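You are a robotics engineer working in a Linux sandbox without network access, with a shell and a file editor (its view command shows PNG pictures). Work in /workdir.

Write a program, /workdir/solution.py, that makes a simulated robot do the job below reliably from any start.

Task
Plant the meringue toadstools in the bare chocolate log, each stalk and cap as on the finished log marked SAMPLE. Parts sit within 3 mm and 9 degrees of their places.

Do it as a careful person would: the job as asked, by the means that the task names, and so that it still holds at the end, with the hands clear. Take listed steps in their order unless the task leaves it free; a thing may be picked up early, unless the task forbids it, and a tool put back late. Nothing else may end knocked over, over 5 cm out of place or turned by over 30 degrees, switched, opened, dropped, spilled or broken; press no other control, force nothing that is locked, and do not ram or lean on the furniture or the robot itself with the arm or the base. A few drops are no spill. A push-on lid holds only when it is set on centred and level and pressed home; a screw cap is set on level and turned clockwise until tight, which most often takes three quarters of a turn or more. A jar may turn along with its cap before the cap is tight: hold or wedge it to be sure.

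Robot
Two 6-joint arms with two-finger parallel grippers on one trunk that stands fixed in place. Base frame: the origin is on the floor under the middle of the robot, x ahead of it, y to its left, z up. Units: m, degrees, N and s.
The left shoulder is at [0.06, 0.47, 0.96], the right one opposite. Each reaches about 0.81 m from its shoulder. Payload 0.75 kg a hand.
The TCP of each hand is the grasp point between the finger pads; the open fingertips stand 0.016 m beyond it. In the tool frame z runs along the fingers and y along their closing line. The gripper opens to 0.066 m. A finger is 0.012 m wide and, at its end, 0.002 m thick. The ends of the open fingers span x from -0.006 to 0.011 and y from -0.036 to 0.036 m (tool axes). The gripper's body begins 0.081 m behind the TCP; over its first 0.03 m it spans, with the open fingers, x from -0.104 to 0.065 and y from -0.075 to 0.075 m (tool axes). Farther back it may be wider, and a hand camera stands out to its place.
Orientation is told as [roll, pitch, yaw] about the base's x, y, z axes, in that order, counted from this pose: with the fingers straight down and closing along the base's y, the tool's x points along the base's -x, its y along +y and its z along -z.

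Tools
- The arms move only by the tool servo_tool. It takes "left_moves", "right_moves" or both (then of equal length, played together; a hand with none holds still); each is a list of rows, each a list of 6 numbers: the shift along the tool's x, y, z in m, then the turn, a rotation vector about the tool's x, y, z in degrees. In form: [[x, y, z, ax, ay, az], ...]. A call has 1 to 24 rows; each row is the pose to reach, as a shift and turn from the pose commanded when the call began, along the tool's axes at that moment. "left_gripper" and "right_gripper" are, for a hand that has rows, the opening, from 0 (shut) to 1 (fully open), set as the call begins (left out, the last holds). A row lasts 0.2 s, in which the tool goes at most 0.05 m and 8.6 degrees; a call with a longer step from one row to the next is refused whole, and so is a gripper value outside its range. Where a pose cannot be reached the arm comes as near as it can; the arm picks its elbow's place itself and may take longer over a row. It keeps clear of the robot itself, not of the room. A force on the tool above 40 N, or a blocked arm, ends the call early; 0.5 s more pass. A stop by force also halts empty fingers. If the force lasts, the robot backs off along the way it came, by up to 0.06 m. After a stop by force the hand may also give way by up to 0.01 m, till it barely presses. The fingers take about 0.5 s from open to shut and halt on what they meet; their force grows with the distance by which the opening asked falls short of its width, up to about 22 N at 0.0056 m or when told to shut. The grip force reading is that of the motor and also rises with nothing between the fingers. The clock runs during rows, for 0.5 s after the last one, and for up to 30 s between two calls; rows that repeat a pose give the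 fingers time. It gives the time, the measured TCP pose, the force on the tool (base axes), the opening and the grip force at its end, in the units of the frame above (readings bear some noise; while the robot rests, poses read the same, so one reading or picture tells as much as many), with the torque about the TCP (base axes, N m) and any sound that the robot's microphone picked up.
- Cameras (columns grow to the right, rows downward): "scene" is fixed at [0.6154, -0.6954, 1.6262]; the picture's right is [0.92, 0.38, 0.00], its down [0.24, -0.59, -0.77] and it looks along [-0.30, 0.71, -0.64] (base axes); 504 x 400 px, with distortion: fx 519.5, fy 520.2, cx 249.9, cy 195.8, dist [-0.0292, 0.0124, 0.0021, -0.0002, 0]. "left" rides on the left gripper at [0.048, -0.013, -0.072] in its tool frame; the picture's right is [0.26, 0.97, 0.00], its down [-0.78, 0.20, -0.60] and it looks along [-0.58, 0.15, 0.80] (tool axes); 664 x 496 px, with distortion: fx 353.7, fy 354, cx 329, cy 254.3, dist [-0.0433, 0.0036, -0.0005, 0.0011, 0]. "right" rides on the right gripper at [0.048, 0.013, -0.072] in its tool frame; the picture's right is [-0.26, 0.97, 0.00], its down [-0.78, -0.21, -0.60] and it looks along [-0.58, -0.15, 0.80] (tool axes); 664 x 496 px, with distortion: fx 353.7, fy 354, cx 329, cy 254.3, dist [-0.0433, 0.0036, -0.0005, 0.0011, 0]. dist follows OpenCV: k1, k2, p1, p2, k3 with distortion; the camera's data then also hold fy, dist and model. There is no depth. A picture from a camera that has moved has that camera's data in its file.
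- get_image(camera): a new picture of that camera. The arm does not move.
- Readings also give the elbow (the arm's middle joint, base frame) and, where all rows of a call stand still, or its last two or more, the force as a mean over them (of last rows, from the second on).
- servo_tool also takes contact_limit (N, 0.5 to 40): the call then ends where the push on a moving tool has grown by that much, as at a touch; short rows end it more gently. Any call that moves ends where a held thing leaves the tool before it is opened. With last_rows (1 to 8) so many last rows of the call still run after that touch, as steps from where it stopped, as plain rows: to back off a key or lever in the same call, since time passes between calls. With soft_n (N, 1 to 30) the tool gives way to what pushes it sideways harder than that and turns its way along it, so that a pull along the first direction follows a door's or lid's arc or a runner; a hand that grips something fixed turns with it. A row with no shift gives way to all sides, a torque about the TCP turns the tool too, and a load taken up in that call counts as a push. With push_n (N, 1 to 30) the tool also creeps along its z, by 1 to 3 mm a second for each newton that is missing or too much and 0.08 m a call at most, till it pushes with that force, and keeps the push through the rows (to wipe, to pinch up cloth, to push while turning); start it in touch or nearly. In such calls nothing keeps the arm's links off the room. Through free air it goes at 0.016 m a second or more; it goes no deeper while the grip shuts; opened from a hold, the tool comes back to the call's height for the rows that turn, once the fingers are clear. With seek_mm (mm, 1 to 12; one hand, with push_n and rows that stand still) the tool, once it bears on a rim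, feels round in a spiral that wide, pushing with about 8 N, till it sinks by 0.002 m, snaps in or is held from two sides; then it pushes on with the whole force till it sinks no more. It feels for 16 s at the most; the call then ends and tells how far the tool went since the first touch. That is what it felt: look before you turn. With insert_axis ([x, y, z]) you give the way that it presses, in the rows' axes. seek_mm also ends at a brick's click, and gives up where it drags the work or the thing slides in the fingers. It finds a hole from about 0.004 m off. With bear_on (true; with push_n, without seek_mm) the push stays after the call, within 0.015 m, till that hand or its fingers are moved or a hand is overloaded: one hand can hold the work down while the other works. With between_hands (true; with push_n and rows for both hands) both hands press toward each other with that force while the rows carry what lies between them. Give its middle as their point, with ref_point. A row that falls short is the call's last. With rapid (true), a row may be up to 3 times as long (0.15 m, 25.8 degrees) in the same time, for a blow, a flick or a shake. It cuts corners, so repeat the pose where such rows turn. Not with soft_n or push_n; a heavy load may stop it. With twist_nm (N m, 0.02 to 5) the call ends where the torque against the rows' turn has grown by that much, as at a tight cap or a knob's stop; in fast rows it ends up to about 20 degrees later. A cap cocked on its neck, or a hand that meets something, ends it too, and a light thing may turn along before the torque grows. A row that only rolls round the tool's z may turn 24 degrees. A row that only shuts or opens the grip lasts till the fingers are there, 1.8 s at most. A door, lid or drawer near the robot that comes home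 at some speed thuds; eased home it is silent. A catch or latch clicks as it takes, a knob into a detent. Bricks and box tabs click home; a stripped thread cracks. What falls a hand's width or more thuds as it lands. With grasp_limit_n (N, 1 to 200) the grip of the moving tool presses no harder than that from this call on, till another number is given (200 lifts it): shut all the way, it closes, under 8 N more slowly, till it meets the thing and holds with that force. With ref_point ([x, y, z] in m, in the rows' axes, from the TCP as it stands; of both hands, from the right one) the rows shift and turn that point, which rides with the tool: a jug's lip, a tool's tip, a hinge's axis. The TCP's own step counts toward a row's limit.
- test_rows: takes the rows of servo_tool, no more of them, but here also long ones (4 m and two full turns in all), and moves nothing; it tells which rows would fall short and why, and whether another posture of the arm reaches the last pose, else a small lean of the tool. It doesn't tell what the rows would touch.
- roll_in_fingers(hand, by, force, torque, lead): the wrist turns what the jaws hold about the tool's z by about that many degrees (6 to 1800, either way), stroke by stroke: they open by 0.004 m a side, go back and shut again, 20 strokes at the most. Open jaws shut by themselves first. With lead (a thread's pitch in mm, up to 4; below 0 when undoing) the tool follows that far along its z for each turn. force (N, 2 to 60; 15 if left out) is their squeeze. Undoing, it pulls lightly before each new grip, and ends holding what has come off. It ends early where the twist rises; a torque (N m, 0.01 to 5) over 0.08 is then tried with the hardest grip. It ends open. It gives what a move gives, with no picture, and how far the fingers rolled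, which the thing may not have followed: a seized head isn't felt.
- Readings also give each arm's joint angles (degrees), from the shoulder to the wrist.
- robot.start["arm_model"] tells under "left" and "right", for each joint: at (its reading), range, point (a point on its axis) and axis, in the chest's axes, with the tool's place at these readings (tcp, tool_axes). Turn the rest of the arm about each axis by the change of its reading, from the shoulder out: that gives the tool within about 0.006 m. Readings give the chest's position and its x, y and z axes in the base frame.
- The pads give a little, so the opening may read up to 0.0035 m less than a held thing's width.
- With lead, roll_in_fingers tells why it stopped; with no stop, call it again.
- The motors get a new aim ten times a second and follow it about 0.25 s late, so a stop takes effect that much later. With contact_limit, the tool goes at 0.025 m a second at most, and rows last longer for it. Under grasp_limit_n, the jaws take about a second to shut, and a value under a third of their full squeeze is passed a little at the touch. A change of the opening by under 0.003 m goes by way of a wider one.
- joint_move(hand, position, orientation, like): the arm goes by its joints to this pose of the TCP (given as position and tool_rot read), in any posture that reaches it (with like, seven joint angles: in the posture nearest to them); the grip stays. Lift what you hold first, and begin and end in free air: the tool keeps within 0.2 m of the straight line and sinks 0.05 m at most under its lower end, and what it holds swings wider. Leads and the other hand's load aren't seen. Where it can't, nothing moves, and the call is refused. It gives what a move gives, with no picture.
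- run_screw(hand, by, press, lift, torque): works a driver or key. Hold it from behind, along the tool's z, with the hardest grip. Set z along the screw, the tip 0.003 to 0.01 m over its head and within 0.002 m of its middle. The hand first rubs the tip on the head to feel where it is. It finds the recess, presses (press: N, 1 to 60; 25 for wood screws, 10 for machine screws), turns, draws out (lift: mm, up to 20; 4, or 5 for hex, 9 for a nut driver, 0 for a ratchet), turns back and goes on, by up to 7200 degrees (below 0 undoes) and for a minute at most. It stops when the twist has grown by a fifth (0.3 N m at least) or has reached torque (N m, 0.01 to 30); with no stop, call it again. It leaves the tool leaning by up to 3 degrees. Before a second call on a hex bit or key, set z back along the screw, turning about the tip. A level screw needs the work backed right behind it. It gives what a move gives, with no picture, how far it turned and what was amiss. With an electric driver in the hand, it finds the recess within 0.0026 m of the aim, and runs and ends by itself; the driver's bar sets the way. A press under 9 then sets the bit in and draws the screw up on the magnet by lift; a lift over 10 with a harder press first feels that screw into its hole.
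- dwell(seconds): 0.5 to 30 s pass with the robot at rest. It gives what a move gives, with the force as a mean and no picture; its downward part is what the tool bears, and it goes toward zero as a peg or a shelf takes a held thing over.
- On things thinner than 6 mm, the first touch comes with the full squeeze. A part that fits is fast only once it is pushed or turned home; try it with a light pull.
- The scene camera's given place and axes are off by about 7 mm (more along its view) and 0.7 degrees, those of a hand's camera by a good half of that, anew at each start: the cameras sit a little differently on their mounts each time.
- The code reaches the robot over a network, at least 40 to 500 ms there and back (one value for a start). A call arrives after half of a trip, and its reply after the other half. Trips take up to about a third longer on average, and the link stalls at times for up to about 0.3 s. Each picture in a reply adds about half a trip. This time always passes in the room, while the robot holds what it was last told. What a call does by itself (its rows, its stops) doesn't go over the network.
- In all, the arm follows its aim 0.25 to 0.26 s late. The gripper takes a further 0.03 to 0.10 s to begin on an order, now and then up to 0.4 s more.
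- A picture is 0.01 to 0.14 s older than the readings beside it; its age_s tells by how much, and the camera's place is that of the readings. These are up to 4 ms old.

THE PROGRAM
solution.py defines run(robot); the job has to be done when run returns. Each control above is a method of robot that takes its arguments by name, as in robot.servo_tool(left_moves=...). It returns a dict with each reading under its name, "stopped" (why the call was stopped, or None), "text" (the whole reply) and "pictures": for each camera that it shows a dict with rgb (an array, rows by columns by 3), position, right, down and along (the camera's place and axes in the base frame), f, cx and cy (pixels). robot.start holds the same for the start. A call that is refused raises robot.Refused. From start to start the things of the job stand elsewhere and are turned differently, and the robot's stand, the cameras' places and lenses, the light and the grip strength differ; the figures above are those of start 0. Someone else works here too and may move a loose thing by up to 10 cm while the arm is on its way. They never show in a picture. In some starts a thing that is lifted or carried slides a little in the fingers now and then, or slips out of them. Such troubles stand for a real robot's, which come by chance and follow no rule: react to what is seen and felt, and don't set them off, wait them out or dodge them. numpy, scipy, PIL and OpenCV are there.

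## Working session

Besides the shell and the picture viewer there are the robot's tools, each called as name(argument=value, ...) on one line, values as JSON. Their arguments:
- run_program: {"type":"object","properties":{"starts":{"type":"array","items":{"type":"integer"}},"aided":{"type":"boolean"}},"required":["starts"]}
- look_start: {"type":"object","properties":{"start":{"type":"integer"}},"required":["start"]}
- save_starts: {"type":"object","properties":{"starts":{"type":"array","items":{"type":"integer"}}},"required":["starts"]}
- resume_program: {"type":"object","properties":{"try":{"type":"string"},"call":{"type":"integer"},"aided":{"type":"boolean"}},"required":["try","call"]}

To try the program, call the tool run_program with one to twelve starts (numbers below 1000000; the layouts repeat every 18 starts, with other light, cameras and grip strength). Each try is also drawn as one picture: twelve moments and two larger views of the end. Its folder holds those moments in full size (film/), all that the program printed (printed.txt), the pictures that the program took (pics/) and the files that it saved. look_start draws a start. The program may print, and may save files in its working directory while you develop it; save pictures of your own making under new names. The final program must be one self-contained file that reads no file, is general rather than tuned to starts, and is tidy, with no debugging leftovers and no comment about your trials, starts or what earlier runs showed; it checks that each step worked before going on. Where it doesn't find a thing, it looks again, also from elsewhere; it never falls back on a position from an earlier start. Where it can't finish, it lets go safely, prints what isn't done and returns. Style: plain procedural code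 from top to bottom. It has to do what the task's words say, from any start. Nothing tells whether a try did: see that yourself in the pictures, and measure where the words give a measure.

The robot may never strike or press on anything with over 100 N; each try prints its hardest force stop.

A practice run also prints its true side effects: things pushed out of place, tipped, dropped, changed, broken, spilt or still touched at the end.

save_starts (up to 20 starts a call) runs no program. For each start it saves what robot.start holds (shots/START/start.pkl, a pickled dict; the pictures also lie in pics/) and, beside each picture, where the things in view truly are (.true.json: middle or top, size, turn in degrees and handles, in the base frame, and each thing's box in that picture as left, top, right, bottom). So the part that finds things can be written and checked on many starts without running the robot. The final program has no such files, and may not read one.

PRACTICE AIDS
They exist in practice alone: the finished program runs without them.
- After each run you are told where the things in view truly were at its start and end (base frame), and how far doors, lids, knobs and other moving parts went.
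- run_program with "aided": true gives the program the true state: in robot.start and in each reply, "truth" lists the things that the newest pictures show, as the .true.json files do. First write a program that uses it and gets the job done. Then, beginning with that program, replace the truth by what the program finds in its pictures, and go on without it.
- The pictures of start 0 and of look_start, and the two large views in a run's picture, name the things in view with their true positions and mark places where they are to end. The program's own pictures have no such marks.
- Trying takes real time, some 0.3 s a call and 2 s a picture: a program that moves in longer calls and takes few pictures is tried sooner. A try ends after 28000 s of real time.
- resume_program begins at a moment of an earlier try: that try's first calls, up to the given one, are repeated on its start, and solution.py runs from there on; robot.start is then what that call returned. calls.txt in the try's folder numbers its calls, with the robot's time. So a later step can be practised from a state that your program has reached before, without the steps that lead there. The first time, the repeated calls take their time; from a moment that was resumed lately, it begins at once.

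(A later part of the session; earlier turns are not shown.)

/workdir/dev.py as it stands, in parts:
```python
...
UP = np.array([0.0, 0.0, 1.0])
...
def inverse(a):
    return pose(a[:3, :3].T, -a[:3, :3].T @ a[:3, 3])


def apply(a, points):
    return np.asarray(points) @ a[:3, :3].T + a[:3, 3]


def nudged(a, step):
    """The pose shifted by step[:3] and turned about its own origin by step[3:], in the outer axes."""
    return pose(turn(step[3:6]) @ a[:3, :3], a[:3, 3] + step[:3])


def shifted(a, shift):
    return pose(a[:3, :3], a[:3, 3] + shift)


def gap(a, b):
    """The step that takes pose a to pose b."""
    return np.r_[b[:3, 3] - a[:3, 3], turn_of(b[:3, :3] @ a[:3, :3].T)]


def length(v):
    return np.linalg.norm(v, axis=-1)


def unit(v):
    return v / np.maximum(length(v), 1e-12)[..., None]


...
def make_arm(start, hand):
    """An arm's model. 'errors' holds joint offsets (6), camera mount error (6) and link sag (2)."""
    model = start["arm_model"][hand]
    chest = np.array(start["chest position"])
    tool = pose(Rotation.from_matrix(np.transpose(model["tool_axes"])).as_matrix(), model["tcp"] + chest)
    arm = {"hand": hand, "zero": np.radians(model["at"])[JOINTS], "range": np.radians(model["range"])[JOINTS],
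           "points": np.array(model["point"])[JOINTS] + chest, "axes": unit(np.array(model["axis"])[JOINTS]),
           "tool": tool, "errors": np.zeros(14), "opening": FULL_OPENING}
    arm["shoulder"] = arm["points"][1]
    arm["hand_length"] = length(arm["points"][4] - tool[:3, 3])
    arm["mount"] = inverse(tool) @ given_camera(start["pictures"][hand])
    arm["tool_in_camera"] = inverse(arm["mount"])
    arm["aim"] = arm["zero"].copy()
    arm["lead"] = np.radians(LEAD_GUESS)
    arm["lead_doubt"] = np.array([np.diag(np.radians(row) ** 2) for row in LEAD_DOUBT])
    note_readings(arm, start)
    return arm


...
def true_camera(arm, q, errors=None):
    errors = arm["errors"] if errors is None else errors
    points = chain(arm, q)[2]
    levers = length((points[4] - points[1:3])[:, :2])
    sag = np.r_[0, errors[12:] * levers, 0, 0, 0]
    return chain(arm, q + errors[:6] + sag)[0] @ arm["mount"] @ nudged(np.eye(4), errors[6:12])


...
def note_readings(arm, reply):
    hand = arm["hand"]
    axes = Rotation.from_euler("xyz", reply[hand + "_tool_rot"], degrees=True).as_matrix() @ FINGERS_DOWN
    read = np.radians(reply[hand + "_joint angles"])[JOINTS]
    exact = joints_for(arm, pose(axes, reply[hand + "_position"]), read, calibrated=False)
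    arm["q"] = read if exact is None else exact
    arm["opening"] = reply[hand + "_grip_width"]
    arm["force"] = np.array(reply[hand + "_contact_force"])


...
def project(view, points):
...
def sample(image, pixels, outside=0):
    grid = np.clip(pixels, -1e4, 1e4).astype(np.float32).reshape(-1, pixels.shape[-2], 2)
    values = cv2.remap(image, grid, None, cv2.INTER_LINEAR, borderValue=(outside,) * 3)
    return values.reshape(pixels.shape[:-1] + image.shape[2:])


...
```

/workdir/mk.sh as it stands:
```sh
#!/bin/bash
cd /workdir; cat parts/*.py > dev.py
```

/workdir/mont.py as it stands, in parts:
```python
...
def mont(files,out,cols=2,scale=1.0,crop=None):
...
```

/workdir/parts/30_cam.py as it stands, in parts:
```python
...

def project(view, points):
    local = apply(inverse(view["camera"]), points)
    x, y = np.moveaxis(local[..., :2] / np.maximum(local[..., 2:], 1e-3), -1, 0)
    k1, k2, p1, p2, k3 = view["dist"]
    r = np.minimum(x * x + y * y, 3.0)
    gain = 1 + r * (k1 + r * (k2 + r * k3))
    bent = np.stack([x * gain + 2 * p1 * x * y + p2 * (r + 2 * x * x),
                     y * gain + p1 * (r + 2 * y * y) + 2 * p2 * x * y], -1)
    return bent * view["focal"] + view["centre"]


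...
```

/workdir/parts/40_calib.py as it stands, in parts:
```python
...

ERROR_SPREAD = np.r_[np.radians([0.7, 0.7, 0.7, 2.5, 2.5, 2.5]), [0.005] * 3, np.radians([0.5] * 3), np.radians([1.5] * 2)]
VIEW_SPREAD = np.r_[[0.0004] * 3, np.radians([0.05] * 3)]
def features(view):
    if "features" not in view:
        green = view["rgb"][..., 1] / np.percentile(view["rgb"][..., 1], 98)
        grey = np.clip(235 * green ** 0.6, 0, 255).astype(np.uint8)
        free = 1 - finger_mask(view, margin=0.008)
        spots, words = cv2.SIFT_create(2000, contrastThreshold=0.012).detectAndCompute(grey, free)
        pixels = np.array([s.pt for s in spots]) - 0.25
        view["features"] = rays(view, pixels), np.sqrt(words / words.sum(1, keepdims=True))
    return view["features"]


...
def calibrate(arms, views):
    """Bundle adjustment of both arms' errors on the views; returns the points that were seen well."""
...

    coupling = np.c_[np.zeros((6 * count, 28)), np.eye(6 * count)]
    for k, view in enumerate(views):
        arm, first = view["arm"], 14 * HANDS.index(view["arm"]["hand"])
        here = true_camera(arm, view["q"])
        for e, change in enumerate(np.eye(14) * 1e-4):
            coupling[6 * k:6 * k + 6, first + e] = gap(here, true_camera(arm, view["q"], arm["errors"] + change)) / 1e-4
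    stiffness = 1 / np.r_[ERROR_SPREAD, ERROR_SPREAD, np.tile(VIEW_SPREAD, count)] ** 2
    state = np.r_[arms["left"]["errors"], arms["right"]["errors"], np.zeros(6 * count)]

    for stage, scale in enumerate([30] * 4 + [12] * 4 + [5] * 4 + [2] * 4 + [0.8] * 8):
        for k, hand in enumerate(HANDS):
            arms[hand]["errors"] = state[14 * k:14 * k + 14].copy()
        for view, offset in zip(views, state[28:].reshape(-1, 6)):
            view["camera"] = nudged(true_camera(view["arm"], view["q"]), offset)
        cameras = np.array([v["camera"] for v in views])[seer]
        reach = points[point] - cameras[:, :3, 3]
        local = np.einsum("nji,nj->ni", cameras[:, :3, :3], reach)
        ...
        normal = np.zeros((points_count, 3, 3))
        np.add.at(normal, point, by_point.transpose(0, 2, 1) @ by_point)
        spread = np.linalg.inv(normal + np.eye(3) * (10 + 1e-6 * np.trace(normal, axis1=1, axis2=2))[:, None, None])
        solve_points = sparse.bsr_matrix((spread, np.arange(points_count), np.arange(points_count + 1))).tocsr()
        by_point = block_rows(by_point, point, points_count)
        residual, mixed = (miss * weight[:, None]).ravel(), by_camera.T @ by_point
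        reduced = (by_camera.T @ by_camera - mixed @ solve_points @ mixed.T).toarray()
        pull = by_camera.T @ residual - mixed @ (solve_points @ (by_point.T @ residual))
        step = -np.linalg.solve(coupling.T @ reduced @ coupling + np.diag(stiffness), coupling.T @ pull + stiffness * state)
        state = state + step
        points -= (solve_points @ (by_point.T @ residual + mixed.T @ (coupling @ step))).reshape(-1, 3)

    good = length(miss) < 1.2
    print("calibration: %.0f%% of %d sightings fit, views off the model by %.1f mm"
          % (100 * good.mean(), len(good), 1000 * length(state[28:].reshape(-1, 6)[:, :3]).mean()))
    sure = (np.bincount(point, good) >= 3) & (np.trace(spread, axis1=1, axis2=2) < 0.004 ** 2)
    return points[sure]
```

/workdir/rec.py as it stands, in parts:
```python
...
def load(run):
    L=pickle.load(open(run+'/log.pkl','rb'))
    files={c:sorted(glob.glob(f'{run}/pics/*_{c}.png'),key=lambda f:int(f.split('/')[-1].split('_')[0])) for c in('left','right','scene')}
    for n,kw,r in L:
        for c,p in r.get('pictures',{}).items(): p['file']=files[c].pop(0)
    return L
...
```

View /workdir/v/a.png

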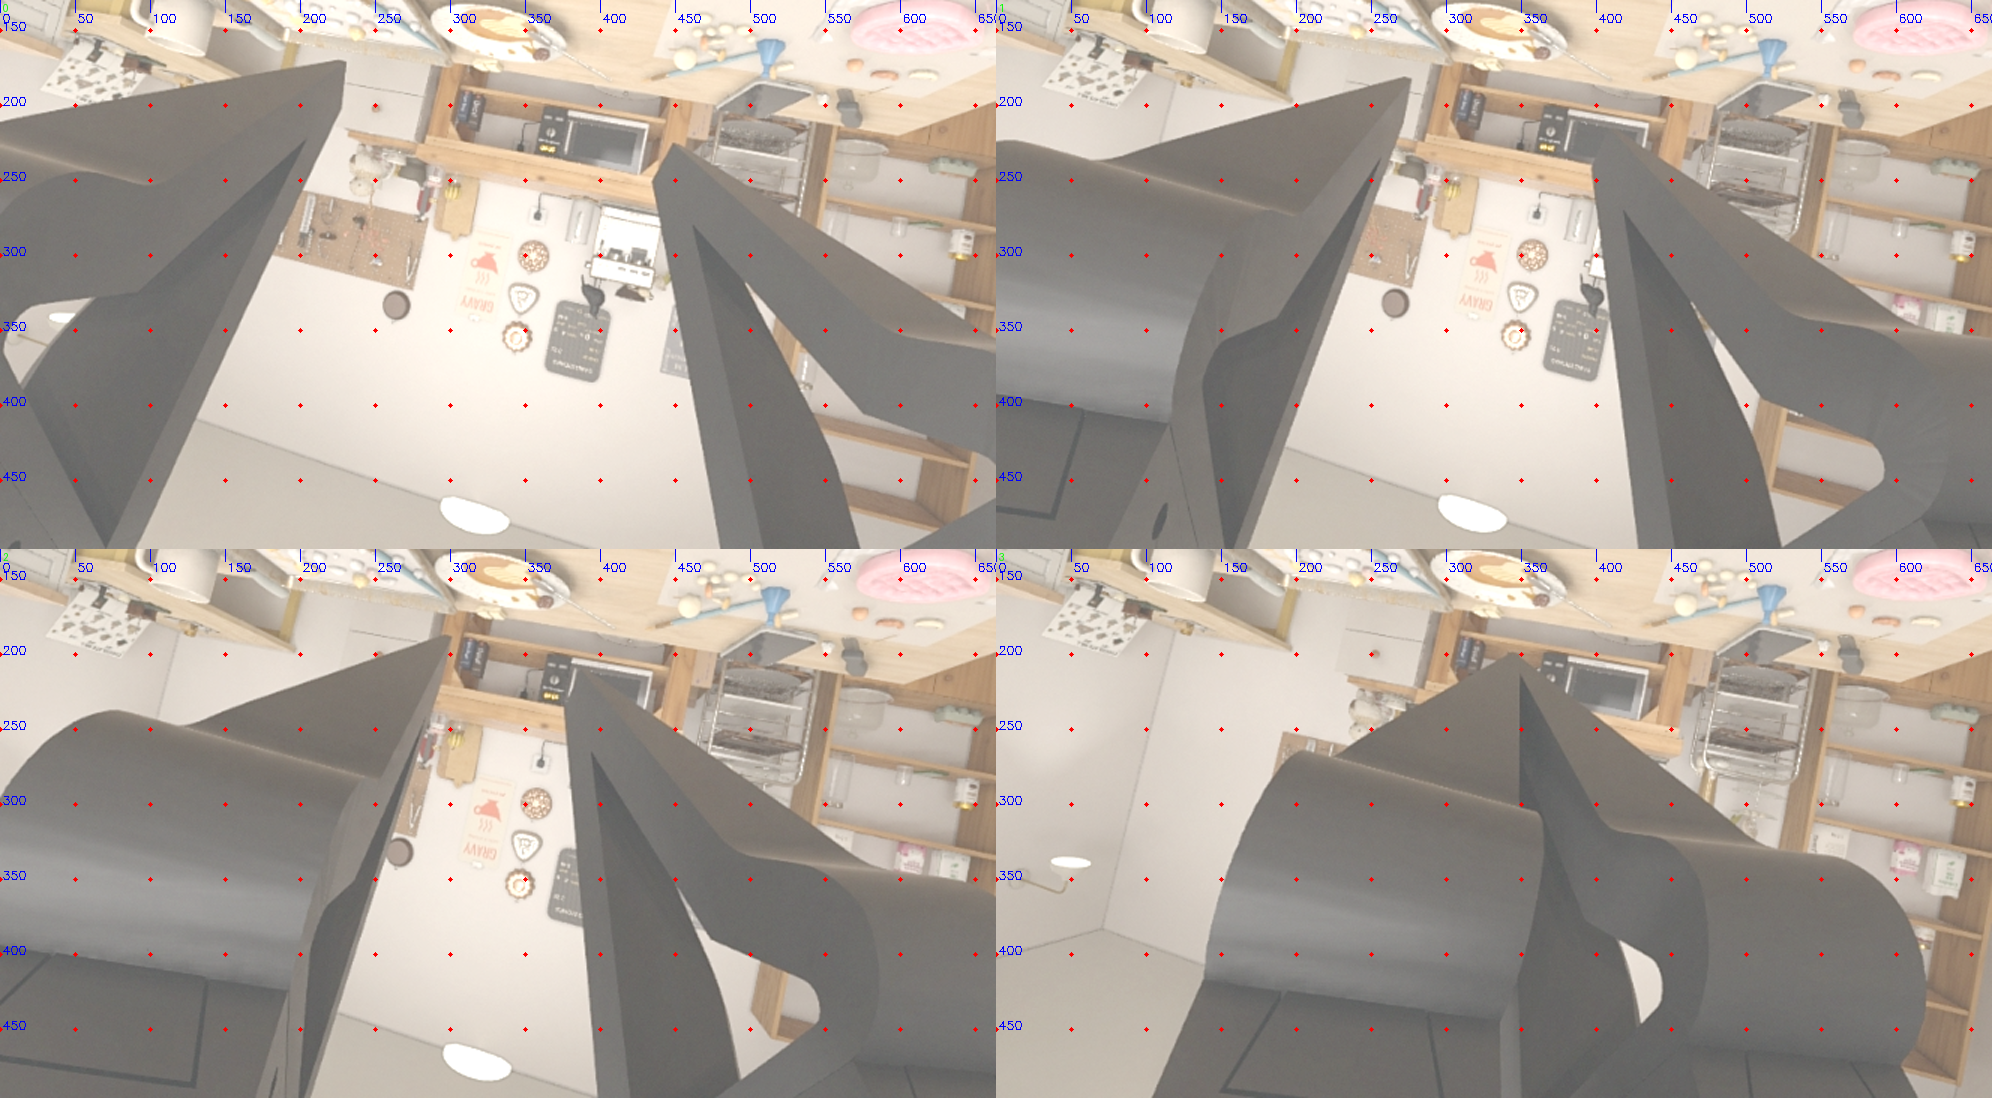

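View /workdir/v/b.png

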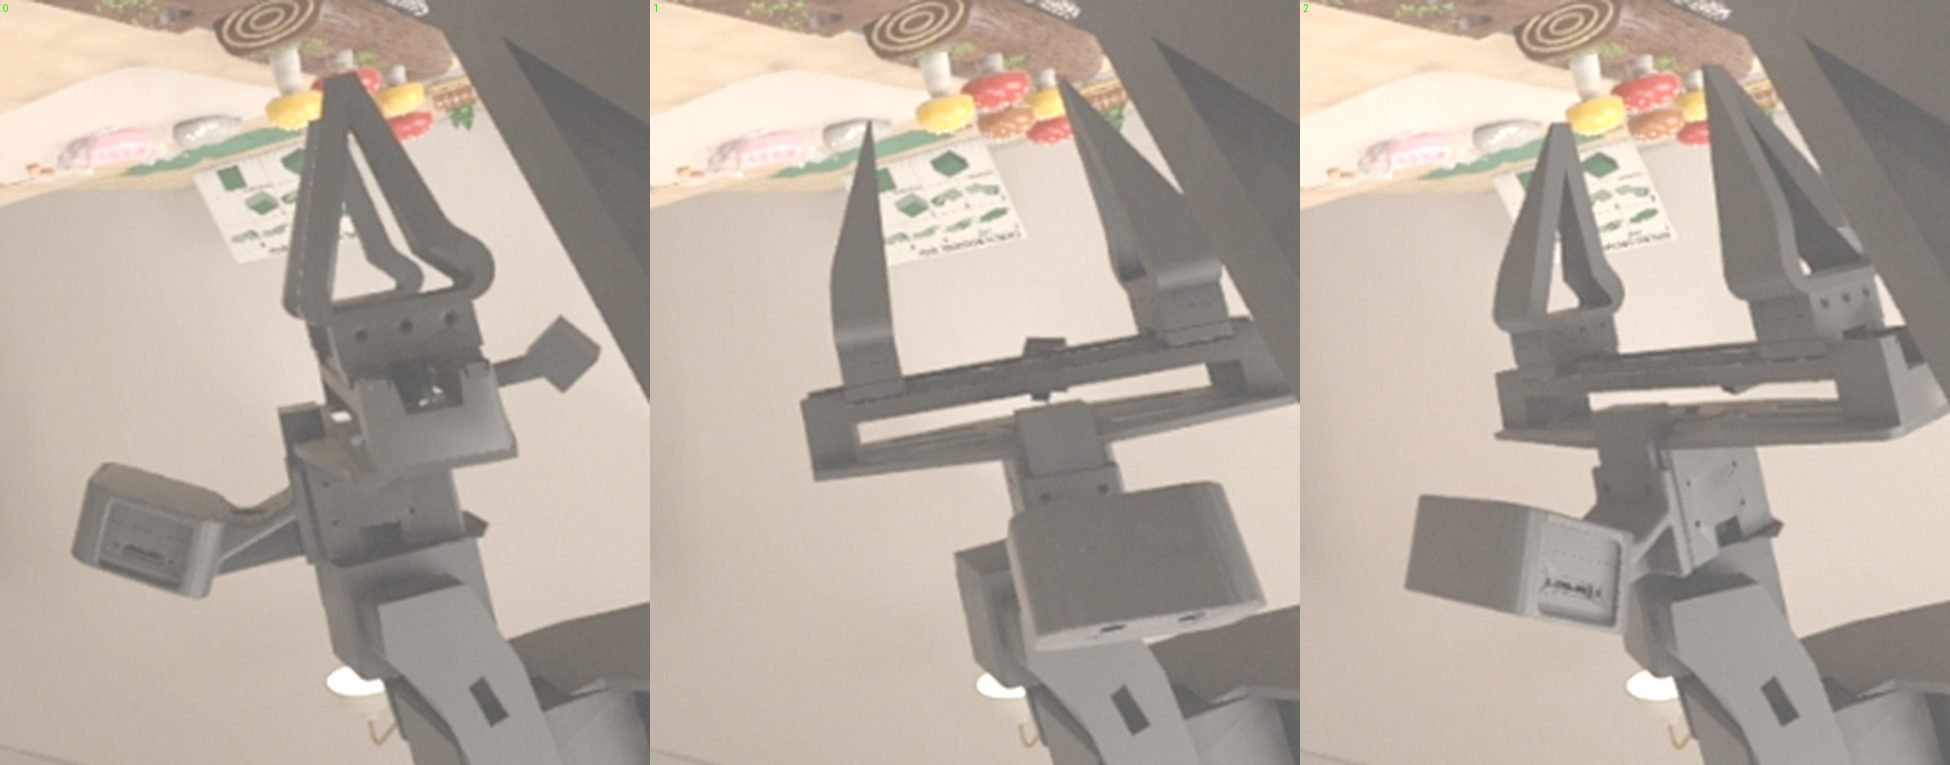

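```bash
cd /workdir; cat > an10.py <<'E'
import pickle,sys; from dev import *; from mont import mont
from scipy.optimize import least_squares
np.set_printoptions(precision=2,suppress=True,linewidth=200)
V=pickle.load(open('runs/008_start0/views.pkl','rb'))
# hand picked (left cam): opening, side, name, pixel
P=[(20,-1,'T1',(230.5,171.5)),(20,-1,'T2',(228,202)),(20,1,'T1',(448,226)),(20,1,'T2',(435,250)),
   (22,-1,'T1',(276,183)),(22,1,'T1',(407,217)),(22,1,'T2',(397,241)),(23,-1,'T1',(299,188)),(23,1,'T1',(385,211)),(23,1,'T2',(377,236)),
   (22,-1,'Ci',(201,273)),(23,-1,'Ci',(253,283)),(25,1,'Ci',(408,317)),(23,1,'Ci',(488,330)),(22,1,'Ci',(527,340)),(20,1,'Ci',(597,352)),
   (20,-1,'H',(204,222)),(20,1,'H',(462,279)),(22,1,'H',(418,268)),(23,1,'H',(395,264)),(22,-1,'H',(256,233)),
   (23,-1,'Bo',(75,238)),(25,-1,'Bo',(200,265)),(25,1,'Bo',(553,334)),
   (23,-1,'Ei',(193,424)),(22,-1,'Ei',(116,411)),(25,-1,'Ei',(345,443)),(25,-1,'Eo',(139,417)),(25,1,'Eo',(605,475)),
   (23,-1,'Co',(122,249)),(25,-1,'Co',(226,269)),(25,1,'Co',(506,327)),(23,1,'Co',(575,338)),(22,-1,'Co',(70,237))]
names=sorted({p[2] for p in P}); mount=V[20]['arm']['mount']
def res(x):
    cam=mount@nudged(np.eye(4),x[:6]); X=dict(zip(names,x[6:].reshape(-1,3))); r=[]
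    for k,s,n,px in P:
        p=X[n]*[1,s,1]+[0,s*V[k]['opening']/2,0]
        r+=list((project(dict(V[k],camera=cam),p)-px)/(1 if n[0] in 'TH' else 4))
    return np.r_[r,x[:3]/0.004,x[3:6]/0.007,(X['T1'][2]-0.016)/0.0005]
x=np.r_[np.zeros(6),np.tile([0.01,0.005,-0.02],len(names))]
s=least_squares(res,x,x_scale=0.001); print(s.fun); print(s.x[:3]*1000,np.degrees(s.x[3:6]),V[20]['arm']['errors'][6:9]*1000,np.degrees(V[20]['arm']['errors'][9:12]))
for n,p in zip(names,s.x[6:].reshape(-1,3)): print(n,p*1000)
E
python3 an10.py
```

```text
[-0.58  0.92 -0.66 -0.33 -0.66 -0.52  0.63  0.02  0.08  0.53  0.46 -1.39 -0.36 -0.09  0.32  1.16  1.25 -0.61 -1.07  0.09  0.31  0.2  -0.15  0.27  0.38 -0.34  0.15  0.29  0.02 -0.34 -0.17 -0.01 -0.94
 -0.77  0.35 -0.16 -0.25  0.93 -1.09 -0.37  0.31  0.06  1.86  0.31 -1.08 -0.48  1.06  0.64  0.87 -0.16 -0.5  -0.23 -0.38  0.42  0.05 -0.33 -0.04  0.42  1.02 -0.11 -1.26 -0.14  0.88  0.04  0.5   0.63
  1.24  0.18 -0.63  0.45 -0.88  0.32 -1.09 -1.12  0.12]
[-2.52  1.79 -3.52] [ 0.13 -0.44 -0.45] [-2.14 -1.66 -7.69] [ 0.09 -0.06  0.01]
Bo [ 19.01  24.75 -44.16]
Ci [ 14.21   5.   -40.59]
Co [ 13.91  22.82 -38.42]
Ei [ 16.82   6.28 -61.74]
Eo [ 14.9   24.49 -60.94]
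H [-3.53  1.86 -3.05]
T1 [ 1.48  0.28 16.06]
T2 [-6.88 -0.24 14.13]
```

```bash
cd /workdir; cat > an10.py <<'E'
import pickle,sys; from dev import *; from mont import mont
from scipy.optimize import least_squares
np.set_printoptions(precision=2,suppress=True,linewidth=200)
V=pickle.load(open('runs/008_start0/views.pkl','rb'))
views=[dict(v,g=0) for v in V[20:26]]+[dict(v,g=1) for v in V[39:45]]
mounts=[V[20]['arm']['mount'],V[39]['arm']['mount']]
X=dict(T1=[1.5,0.2,16],T1o=[1.5,1.2,16],T2=[-6.9,0,14.1],Co=[13.9,22.8,-38.4],D=[-17,3,-40])
def edges(X,o):
    E=[]
    for s in(-1,1):
        f=lambda n:np.array(X[n])*[1e-3,s*1e-3,1e-3]+[0,s*o/2,0]
        E+=[(f('T1o'),f('Co'),np.linspace(0.04,0.7,14),s),(f('T2'),f('T1'),np.linspace(.2,.8,4),s),(f('D'),f('T2'),np.linspace(0.3,0.96,14),s)]
    return E
def pts(v,cam,X):
    vv=dict(v,camera=cam);P=[];N=[];ok=[]
    for k,(a,b,t,s) in enumerate(edges(X,v['opening'])):
        p=project(vv,a+t[:,None]*(b-a)); d=unit(project(vv,a+(t[:,None]+.01)*(b-a))-p); P.append(p);N.append(np.c_[-d[:,1],d[:,0]]*-s)
        good=k%3==0 or v['opening']>0.024
        if k%3==1: good=v['opening']>0.05
        ok+=[good]*len(t)
    return np.vstack(P),np.vstack(N),np.array(ok)
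def search(v,P,N,R):
    g=v['rgb'].astype('f4').mean(2); t=np.arange(-R,R+.1,0.25)
    pr=sample(g,P[:,None]+t[None,:,None]*N[:,None]); d=np.gradient(ndimage.gaussian_filter1d(pr,2,axis=1),axis=1)
    k=d.argmax(1); return P+t[k][:,None]*N, d.max(1)>1.5
# other starts
for s in range(18):
    st=pickle.load(open(f'shots/{s}/start.pkl','rb'))
    for h in HANDS:
        arm=make_arm(st,h);p=st['pictures'][h]
        views.append(dict(arm=arm,rgb=p['rgb'],opening=st[h+'_grip_width'],focal=np.array([p['f'],p['fy']]),centre=np.array([p['cx'],p['cy']]),dist=np.array(p['dist']),g=len(mounts)));mounts.append(arm['mount'])
err=np.zeros((len(mounts),6)); err[0]=np.r_[-2.52e-3,1.79e-3,-3.52e-3,np.radians([.13,-.44,-.45])]
import itertools
for g in range(1,len(mounts)):
    v=[v for v in views if v['g']==g][0]; gr=cv2.GaussianBlur(np.log(v['rgb'].astype('f4').mean(2)+8),(0,0),1.5); e=np.zeros(6)
    for step,n,w in((0.0015,7,5),(0.0005,3,2.5)):
        best=-1e9
        for d in itertools.product(range(-n,n+1),repeat=3):
            c=e+np.r_[np.array(d)*step,0,0,0]; P,N,ok=pts(v,mounts[g]@nudged(np.eye(4),c),X)
            sc=np.clip(sample(gr,P+w*N)-sample(gr,P-w*N),-.3,.5).sum()
            if sc>best: best,be=sc,c
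        e=be
    err[g]=e
    if g>=1: print(g,e[:3]*1000,best,flush=True)
pickle.dump((views,mounts,err),open('v/fing.pkl','wb'))
E
sed -i 's/for step,n,w in((0.0015,7,5),(0.0005,3,2.5))/for step,n,w in((0.0025,4,8),(0.001,2,4),(0.0005,2,2.5))/' an10.py; time python3 an10.py
```

```text
1 [-4.   7.   1.5] 22.966614
2 [-2.5  3.  -8. ] 22.0343
3 [-4.  7.  2.] 25.064634
4 [ 3.   3.5 -2. ] 24.421158
5 [-5.5  7.   3. ] 25.022354
6 [-2.5  5.5 -4. ] 22.814854
7 [-0.5  8.5 -4. ] 27.264038
8 [-7.5  6.5  4. ] 26.420391
9 [-0.5  8.  -1. ] 26.551552
10 [-2.5 10.5 -0.5] 24.13861
11 [-0.5  6.5 -3. ] 24.75061
12 [-3.   7.5 -1. ] 24.981041
13 [ 1.   9.5 11. ] 23.48495
14 [2.5 6.5 2. ] 22.71246
15 [-1.   8.  -3.5] 23.877136
16 [-3.   8.5  2.5] 23.774162
17 [4.  1.5 2. ] 21.389732
18 [-6.   6.5 -8. ] 25.680244
19 [-0.5 12.5 -2.5] 25.699219
20 [-0.5  5.5  7. ] 24.802868
21 [ 5.5  2.  -5.5] 25.83329
22 [-2.   7.  -0.5] 24.392925
23 [ -3.5   6.  -12. ] 26.445507
24 [-2.  8. -5.] 26.25316
25 [ 2.   9.5 -4. ] 26.678003
26 [-0.5  3.5 -2. ] 25.1664
27 [ 2.   6.  -3.5] 26.279451
28 [-1.   9.  -1.5] 23.369606
29 [0.5 5.5 1.5] 26.618872
30 [-1.   8.  11.5] 22.559628
31 [ 2.   8.  -2.5] 26.314531
32 [ 0.5  7.5 -8. ] 24.647673
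33 [ 0.5 10.   1. ] 25.653748
34 [0.5 7.5 5. ] 24.90868
35 [ 1.  9. -1.] 26.176043
36 [ 0.  2. -5.] 26.621237
37 [-0.5  7.   5. ] 25.838533
real	1m59.729s
user	1m57.382s
sys	0m0.558s
```

```bash
cd /workdir; cat > an11.py <<'E'
exec(open('an10.py').read().split('# other starts')[0])
views,mounts,err=pickle.load(open('v/fing.pkl','rb'))
print('mount spread',np.std([m[:3,3] for m in mounts[2::2]],0)*1000,np.mean([m[:3,3] for m in mounts[2::2]],0)*1000)
views=[v for v in views if v['g']<2 or v['g']>=2]
def mk(p): return dict(T1=[p[0],p[1],16],T1o=[p[0],p[2],16],T2=[p[3],p[4],p[5]],Co=[p[6],p[7],-38.4],D=[p[8],p[9],-40])
p=np.array([1.5,0.2,1.2,-6.9,0,14.1,13.9,22.8,-17,3]); G=len(mounts); bias=np.zeros(3)
for R in (5,3,2):
    M=[]
    for v in views:
        P,N,ok=pts(v,mounts[v['g']]@nudged(np.eye(4),err[v['g']]),mk(p)); Q,g=search(v,P,N,R); M.append((Q,N,ok&g))
    def rv(k,p,e):
        v=views[k];Q,N,ok=M[k]; return ((pts(v,mounts[v['g']]@nudged(np.eye(4),e),mk(p))[0]-Q)*N).sum(1)*ok
    for it in range(4):
        J=[];r=[]
        for k,v in enumerate(views):
            g=v['g'];r0=rv(k,p,err[g]);j=np.zeros((len(r0),13+6*G))
            for i in range(10): j[:,i]=(rv(k,p+np.eye(10)[i]*.01,err[g])-r0)/.01
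            for i in range(6): j[:,13+6*g+i]=(rv(k,p,err[g]+np.eye(6)[i]*1e-5)-r0)/1e-5
            w=1/np.hypot(1,r0/.4)/.3; J.append(j*w[:,None]); r.append(r0*w)
        raw=np.concatenate([rv(k,p,err[v['g']])[M[k][2]] for k,v in enumerate(views)])
        for g in range(G):
            s=1/np.r_[[.003]*3,[.005]*3]; j=np.zeros((6,13+6*G)); j[:,13+6*g:19+6*g]=np.diag(s); Rm=mounts[g][:3,:3].T
            j[:3,10:13]=-Rm/.003; J.append(j); r.append((err[g]-np.r_[Rm@bias,0,0,0])*s)
        j=np.zeros((3,13+6*G)); j[0,0]=100; j[1,11]=1e5; j[2,1]=1; J.append(j); r.append([(p[0]-1.5)*100,bias[1]*1e5,p[1]-.2])
        d=-np.linalg.lstsq(np.vstack(J),np.concatenate(r))[0]; p+=d[:10]; bias+=d[10:13]; err+=d[13:].reshape(-1,6)
    print(R,np.median(abs(raw)),p,bias*1000)
print(np.c_[err[:,:3]*1000,np.degrees(err[:,3:])][:6]); print(err[:,:3].std(0)*1000,np.degrees(err[:,3:].mean(0)),np.degrees(err[:,3:].std(0)))
for k in range(12): print(views[k]['opening'],[round(np.median(rv(k,p,err[views[k]['g']])[a:b]),2) for a,b in((0,14),(14,18),(18,32),(32,46),(46,50),(50,64))])
pickle.dump((p,err),open('v/fing2.pkl','wb'))
E
time python3 an11.py
```

```text
mount spread [0.43 0.41 0.15] [ 48.24 -12.74 -72.96]
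5 0.13241416459118838 [  1.5    0.21   1.37  -7.92  -0.18  14.66  12.89  23.51 -25.39   4.6 ] [-6.78 -0.   -1.03]
3 0.10459084438712042 [  1.5    0.04   2.03  -8.29  -0.05  15.9   12.62  24.85 -27.93   5.27] [-6.85 -0.   -0.15]
2 0.07511806579450585 [  1.5    0.05   2.27  -8.16  -0.08  15.85  12.65  24.97 -28.18   5.38] [-6.77 -0.   -0.15]
[[-3.96  2.2  -2.45  0.38  0.24 -0.39]
 [-3.84  5.86  6.42  0.09 -0.02 -0.33]
 [-4.14  2.06 -2.62  0.27  0.33 -0.41]
 [-3.92  5.75  6.42 -0.01  0.02 -0.34]
 [ 1.94  2.43  2.59  0.15  0.18 -0.17]
 [-3.71  5.65  8.46  0.19 -0.38 -0.  ]]
[3.   2.33 5.  ] [-0.02  0.01 -0.07] [0.22 0.2  0.23]
0.066 [np.float64(-0.0), np.float64(-0.07), np.float64(-0.17), np.float64(0.0), np.float64(-0.13), np.float64(-0.15)]
0.0529 [np.float64(0.01), np.float64(0.07), np.float64(0.03), np.float64(0.0), np.float64(0.1), np.float64(0.09)]
0.0396 [np.float64(-0.21), np.float64(0.0), np.float64(0.74), np.float64(-0.02), np.float64(0.0), np.float64(0.67)]
0.026 [np.float64(0.12), np.float64(0.0), np.float64(-0.05), np.float64(0.0), np.float64(0.0), np.float64(0.02)]
0.0128 [np.float64(-0.08), np.float64(0.0), np.float64(0.0), np.float64(0.02), np.float64(0.0), np.float64(0.0)]
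0.0 [np.float64(0.0), np.float64(0.0), np.float64(0.0), np.float64(0.64), np.float64(0.0), np.float64(0.0)]
0.0659 [np.float64(-0.08), np.float64(-0.03), np.float64(0.05), np.float64(0.0), np.float64(0.0), np.float64(0.06)]
0.0529 [np.float64(-0.06), np.float64(0.12), np.float64(0.05), np.float64(-0.16), np.float64(0.0), np.float64(0.02)]
0.0402 [np.float64(0.24), np.float64(0.0), np.float64(-0.23), np.float64(0.01), np.float64(0.0), np.float64(-0.52)]
0.026 [np.float64(0.04), np.float64(0.0), np.float64(0.02), np.float64(-0.11), np.float64(0.0), np.float64(-0.02)]
0.0129 [np.float64(0.03), np.float64(0.0), np.float64(0.0), np.float64(-0.06), np.float64(0.0), np.float64(0.0)]
0.0 [np.float64(1.37), np.float64(0.0), np.float64(0.0), np.float64(0.0), np.float64(0.0), np.float64(0.0)]
real	0m39.465s
user	0m38.166s
sys	0m0.845s
```

```bash
cd /workdir
cat > parts/35_finger.py <<'E'
# ---------------------------------------------------------------- outlines

def flattened(view, points):
    local = apply(inverse(view["camera"]), points)
    return (local[:, :2] / np.maximum(local[:, 2:], 0.004)).astype(np.float32)


def silhouette(view, solids, margin=0):
    """Mask of convex solids, each given by its corners, grown by a margin in pixels."""
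    mask = np.zeros(view["rgb"].shape[:2], np.uint8)
    for corners in solids:
        if apply(inverse(view["camera"]), corners)[:, 2].max() < 0.01:
            continue
        hull = cv2.convexHull(flattened(view, corners))[:, 0]
        rim = hull[:, None] + np.linspace(0, 1, 12)[:, None] * (np.roll(hull, -1, 0) - hull)[:, None]
        rim = [np.int32(np.clip(distorted(view, rim.reshape(-1, 2)), -2e4, 2e4) * 8)]
        cv2.fillPoly(mask, rim, 1, shift=3)
        if margin:
            cv2.polylines(mask, rim, True, 1, 2 * margin, shift=3)
    return mask


def outline(view, solids, count, cover=()):
    """Points along the joint outline of convex solids, with outward normals square to the line of sight."""
    flats = [flattened(view, corners) for corners in (*solids, *cover)]
    orders = [cv2.convexHull(flat, returnPoints=False)[:, 0] for flat in flats]
    hulls = [flat[order] for flat, order in zip(flats, orders)]
    spacing = sum(cv2.arcLength(hull, True) for hull in hulls[:len(solids)]) / count + 1e-6
    points, normals = [], []
    for k, corners in enumerate(solids):
        ring, flat = corners[np.r_[orders[k], orders[k][0]]], np.r_[hulls[k], hulls[k][:1]]
        way = np.r_[0, np.cumsum(length(np.diff(flat, axis=0)))]
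        place = np.interp(np.arange(spacing / 2, way[-1], spacing), way, np.arange(len(way)))
        side = np.minimum(place.astype(int), len(ring) - 2)
        along = ring[side + 1] - ring[side]
        spots = ring[side] + (place - side)[:, None] * along
        seen = flattened(view, spots)
        free = np.ones(len(spots), bool)
        for hull in hulls[:k] + hulls[k + 1:]:
            sides, offsets = unit(np.roll(hull, -1, 0) - hull), seen[:, None] - hull
            free &= (sides[:, 0] * offsets[..., 1] - sides[:, 1] * offsets[..., 0]).min(1) < -0.002
        points.append(spots[free])
        normals.append(unit(np.cross(along, spots - view["camera"][:3, 3]))[free])
    return np.vstack(points), np.vstack(normals)


def scan(view, image, points, normals, reach):
    """Profiles of an image across an outline, two samples a pixel; also a pixel's size at each point."""
    size = length(points - view["camera"][:3, 3]) / view["focal"][0]
    steps = np.arange(-2 * reach, 2 * reach + 1) / 2
    pixels = project(view, points[:, None] + (size[:, None] * steps)[..., None] * normals[:, None])
    return sample(image, pixels, np.nan), size


def strongest(strength):
    """Where along each profile the strength peaks, in pixels from the middle, and how high."""
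    strength = np.nan_to_num(strength)
    rows, best = np.arange(len(strength)), strength[:, 1:-1].argmax(1) + 1
    before, peak, after = strength[rows, best - 1], strength[rows, best], strength[rows, best + 1]
    between = np.clip(0.5 * (after - before) / np.maximum(2 * peak - before - after, 1e-9), -0.5, 0.5)
    return (best + between - (strength.shape[1] - 1) / 2) / 2, peak


def fit_edges(views, edges, guess, spread, reaches):
    """Move a model from the guess until its outline lies on the pictures' edges.

    edges(view, pose, reach) gives points, normals, the edges' offsets in pixels, their weights and a pixel's size.
    spread is the guess's uncertainty. Returns the pose, its covariance and the share of the outline that fits.
    """
    estimate, firmness = guess, np.linalg.inv(spread) if spread.ndim == 2 else np.diag(spread ** -2.0)
    for reach in reaches:
        points, normals, offsets, weights, size = map(np.concatenate, zip(*[edges(v, estimate, reach) for v in views]))
        slope = np.c_[normals, np.cross(points - estimate[:3, 3], normals)] / size[:, None]
        moved, step = gap(guess, estimate), np.zeros(6)
        for scale in np.geomspace(reach / 2, max(0.6, reach / 6), 4):
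            trust = weights / (1 + ((offsets - slope @ step) / scale) ** 2) ** 2 / (1.5 * scale) ** 2
            normal = slope.T @ (slope * trust[:, None]) + firmness
            step = np.linalg.solve(normal, slope.T @ (trust * offsets) - firmness @ moved)
        estimate = nudged(estimate, step)
    fitting = weights * (np.abs(offsets - slope @ step) < 1.3)
    return estimate, np.linalg.inv(normal), fitting.sum() / max(len(fitting), 10)


# ---------------------------------------------------------------- fingers

# A finger's wedge and its root in the tool frame (mm), y counted outward from half the opening.
FINGER = [np.array([(8.3, 0, 16), (8.3, 2.3, 16), (-1.4, 0, 15.9), (-1.4, 2.3, 15.9),
                    (19.4, 5.2, -38.4), (19.4, 25, -38.4), (-21.4, 5.4, -40), (-21.4, 25, -40)]) / 1000,
          np.array([(x, y, z) for x, z in ((19.4, -38.4), (25.5, -44), (28, -50), (27.5, -57), (23, -75), (-28, -75), (-21.4, -40))
                    for y in (5.2, 26.5)]) / 1000]


def fingers(tool, opening):
    """Both wedges, then both roots."""
    return [apply(tool, (piece + [0, opening / 2, 0]) * [1, side, 1]) for piece in FINGER for side in (1, -1)]


def finger_mask(view, margin):
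    tool = view["camera"] @ view["arm"]["tool_in_camera"]
    return silhouette(view, fingers(tool, view["opening"]), margin)


def calibrate_fingers(arm, views):
    """Find the open fingers in the hand's own pictures, which tells how the camera sits on its mount."""
    view = dict(views[0], camera=np.eye(4))
    grey = np.mean([v["rgb"].mean(2) for v in views], 0).astype(np.float32)
    grey /= np.median(grey)

    def rim(tool):
        pieces = fingers(tool, view["opening"])
        points, normals = outline(view, pieces[:2], 300, pieces[2:])
        near = apply(inverse(tool), points)[:, 2] > -0.025
        return points[near], normals[near]

    def edges(_, tool, reach):
        points, normals = rim(tool)
        profile, size = scan(view, grey, points, normals, reach)
        offsets, peak = strongest(ndimage.gaussian_filter1d(profile, 1.5, order=1))
        return points, normals, offsets, np.clip(peak / 0.03, 0, 1), size

    points, normals = rim(arm["tool_in_camera"])
    shifts = np.mgrid[-12:13:1.5, -12:13:1.5, -18:19:2.0].reshape(3, -1).T / 1000
    outside, inside = (sample(grey, project(view, points + shifts[:, None] + d * normals), 0.5) for d in (0.0015, -0.0015))
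    guess = shifted(arm["tool_in_camera"], shifts[np.clip(outside - inside, -0.3, 0.3).sum(1).argmax()])
    arm["tool_in_camera"], _, share = fit_edges([view], edges, guess, np.r_[[0.003] * 3, [0.004] * 3], (8, 4, 3))
    arm["errors"][6:12] = gap(np.eye(4), inverse(arm["tool_in_camera"] @ arm["mount"]))
    return share > 0.6


E
python3 - <<'E'
import re
p='/workdir/parts/30_cam.py'; s=open(p).read()
s=s.replace('''def project(view, points):
    local = apply(inverse(view["camera"]), points)
    x, y = np.moveaxis(local[..., :2] / np.maximum(local[..., 2:], 1e-3), -1, 0)
''','''def project(view, points):
    local = apply(inverse(view["camera"]), points)
    return distorted(view, local[..., :2] / np.maximum(local[..., 2:], 1e-3))


def distorted(view, flat):
    x, y = np.moveaxis(flat, -1, 0)
''')
open(p,'w').write(s)
p='/workdir/parts/40_calib.py'; s=open(p).read()
s=s.replace('[0.005] * 3, np.radians([0.5] * 3)','[0.001] * 3, np.radians([0.3] * 3)').replace('margin=0.008','margin=8')
s=s.replace('''    state = np.r_[arms["left"]["errors"], arms["right"]["errors"], np.zeros(6 * count)]
''','''    state = expected = np.r_[arms["left"]["errors"], arms["right"]["errors"], np.zeros(6 * count)]
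''').replace('''        step = -np.linalg.solve(coupling.T @ reduced @ coupling + np.diag(stiffness), coupling.T @ pull + stiffness * state)
''','''        step = -np.linalg.solve(coupling.T @ reduced @ coupling + np.diag(stiffness),
                                coupling.T @ pull + stiffness * (state - expected))
''')
open(p,'w').write(s)
E
./mk.sh; cat > an9.py <<'E'
import pickle,sys,time; from dev import *; from mont import mont
np.set_printoptions(precision=2,suppress=True,linewidth=200)
V=pickle.load(open('runs/008_start0/views.pkl','rb'))
def br(v): return np.clip(255*(v['rgb']/255.)**0.55*1.25,0,255).astype('uint8')
arms={'left':V[0]['arm'],'right':V[10]['arm']}
for h,vs in (('left',V[:10]),('right',V[10:20])):
    a=arms[h]; a['errors'][:]=0;t=time.time(); print(calibrate_fingers(a,vs),a['errors'][6:9]*1000,np.degrees(a['errors'][9:12]),time.time()-t)
ims=[]
for k in (20,22,23,24,41,43):
    im=br(V[k]); m=finger_mask(V[k],0); im[cv2.morphologyEx(m,cv2.MORPH_GRADIENT,np.ones((2,2)))>0]=(255,0,0); ims.append(im[130:])
mont(ims,'v/a.png',3,1)
for v in V[:20]: v.pop('features',0); v['camera']=true_camera(v['arm'],v['q'])
t=time.time();P=calibrate(arms,V[:20]);print(time.time()-t,len(P))
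for a in arms.values(): print(np.degrees(a['errors'][:6]),a['errors'][6:9]*1000,np.degrees(a['errors'][9:]))
for v in V[20:]: v['camera']=true_camera(v['arm'],v['q'])
for v in V: v.pop('features',0)
pickle.dump((V,P),open('v/V8.pkl','wb'))
print(np.histogram(P[:,2],np.arange(.89,.945,.002)))
E
python3 an9.py
```

```text
True [-2.08 -3.17 -6.68] [ 0.27  0.15 -0.4 ] 0.9170832633972168
True [-5.61  0.55  2.42] [ 0.01 -0.   -0.33] 0.708815336227417
calibration: 92% of 5408 sightings fit, views off the model by 0.3 mm
22.04166603088379 395
[-0.72  0.31  0.14  3.48 -0.81 -1.12] [-2.42 -1.91 -7.6 ] [ 0.07  0.17 -0.32  0.11 -0.62]
[ 0.01 -0.13  0.72 -1.32  0.77 -2.88] [-4.14  0.56  3.12] [-0.14  0.11 -0.43  0.19 -0.32]
(array([  0,   0,   1,   5,  13,   5,  29,  14, 190,  24,   1,   4,   6,   1,   3,   0,   0,   0,   1,   0,   4,  10,  69,   8,   0,   0,   0]), array([0.89, 0.89, 0.89, 0.9 , 0.9 , 0.9 , 0.9 , 0.9 , 0.91, 0.91, 0.91, 0.91, 0.91, 0.92, 0.92, 0.92, 0.92, 0.92, 0.93, 0.93, 0.93, 0.93, 0.93, 0.94, 0.94, 0.94, 0.94, 0.94]))
```

View /workdir/v/a.png

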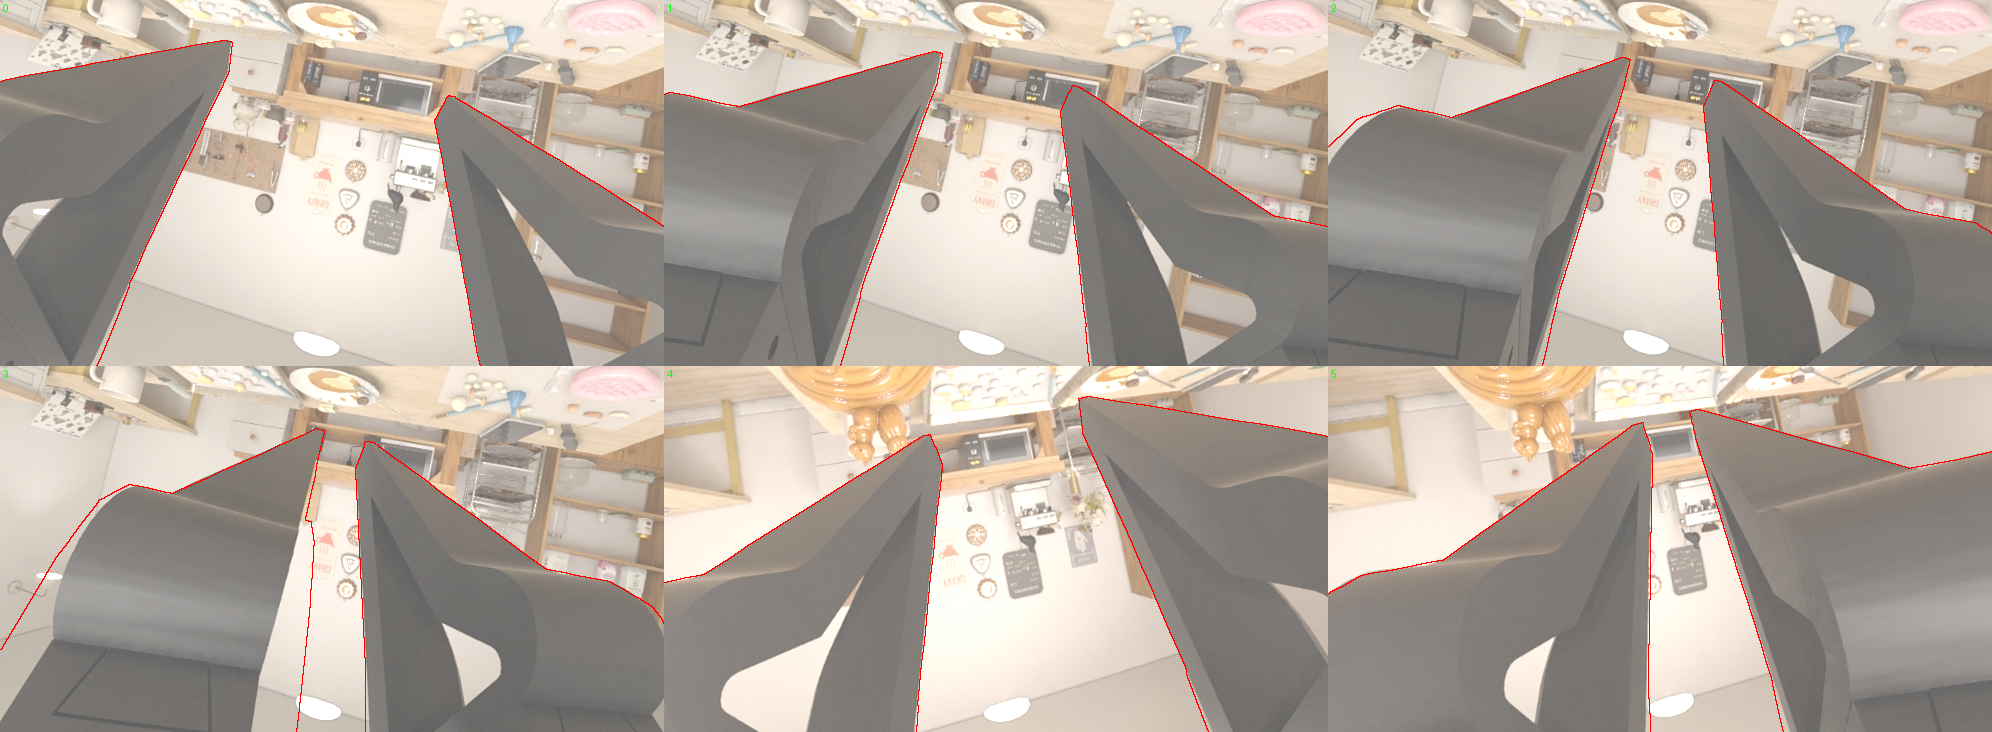

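```bash
cd /workdir; python3 - <<'E'
p='/workdir/parts/35_finger.py'; s=open(p).read()
s=s.replace('''          np.array([(x, y, z) for x, z in ((19.4, -38.4), (25.5, -44), (28, -50), (27.5, -57), (23, -75), (-28, -75), (-21.4, -40))
                    for y in (5.2, 26.5)]) / 1000]''','''          np.array([(x, y, z) for x, z in ((19.4, -38.4), (25.5, -44), (27.5, -50), (26.5, -58), (21, -75), (-27, -75), (-21.4, -40))
                    for y in (1.3 - z / 10, 25.5)]) / 1000]''')
open(p,'w').write(s)
E
./mk.sh; cat > an9.py <<'E'
import pickle,sys,time; from dev import *; from mont import mont
V,P=pickle.load(open('v/V8.pkl','rb'))
def crop(v,c,half=0.035,n=330):
    # virtual upright camera looking at c
    e=v['camera'][:3,3]; w=unit(c-e); r=unit(np.cross(w,UP)); d=np.cross(w,r); g=np.linspace(-half,half,n)
    return cv2.remap(v['rgb'],project(v,c+g[None,:,None]*r+g[:,None,None]*d).astype('f4'),None,cv2.INTER_CUBIC)
ims=[]
for ks,c in (((27,28,29,30,32,35),(.397,.3,.918)),((46,47,48,49,58,51),(.442,-.139,.925)),((54,55,56,57,58,60),(.314,.023,.933)),((31,32,33,34,28,36),(.372,.222,.917))):
    ims+=[crop(V[k],np.array(c)) for k in ks]
mont(ims,'v/a.png',6,1)
ims=[crop(V[k],np.array((.435,-.048,.908))) for k in (58,48)]+[crop(V[k],np.array((.492,.44+y,.96)),0.04) for k,y in((29,-.096),(29,-.048),(28,-.048),(28,-.096))]+[crop(V[k],np.array((.293,.219,.917))) for k in (35,36,37,38)]+[crop(V[k],np.array((.343,-.181,.909))) for k in (51,52)]
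mont(ims,'v/b.png',6,1)
E
python3 an9.py
```

```text
(no output)
```

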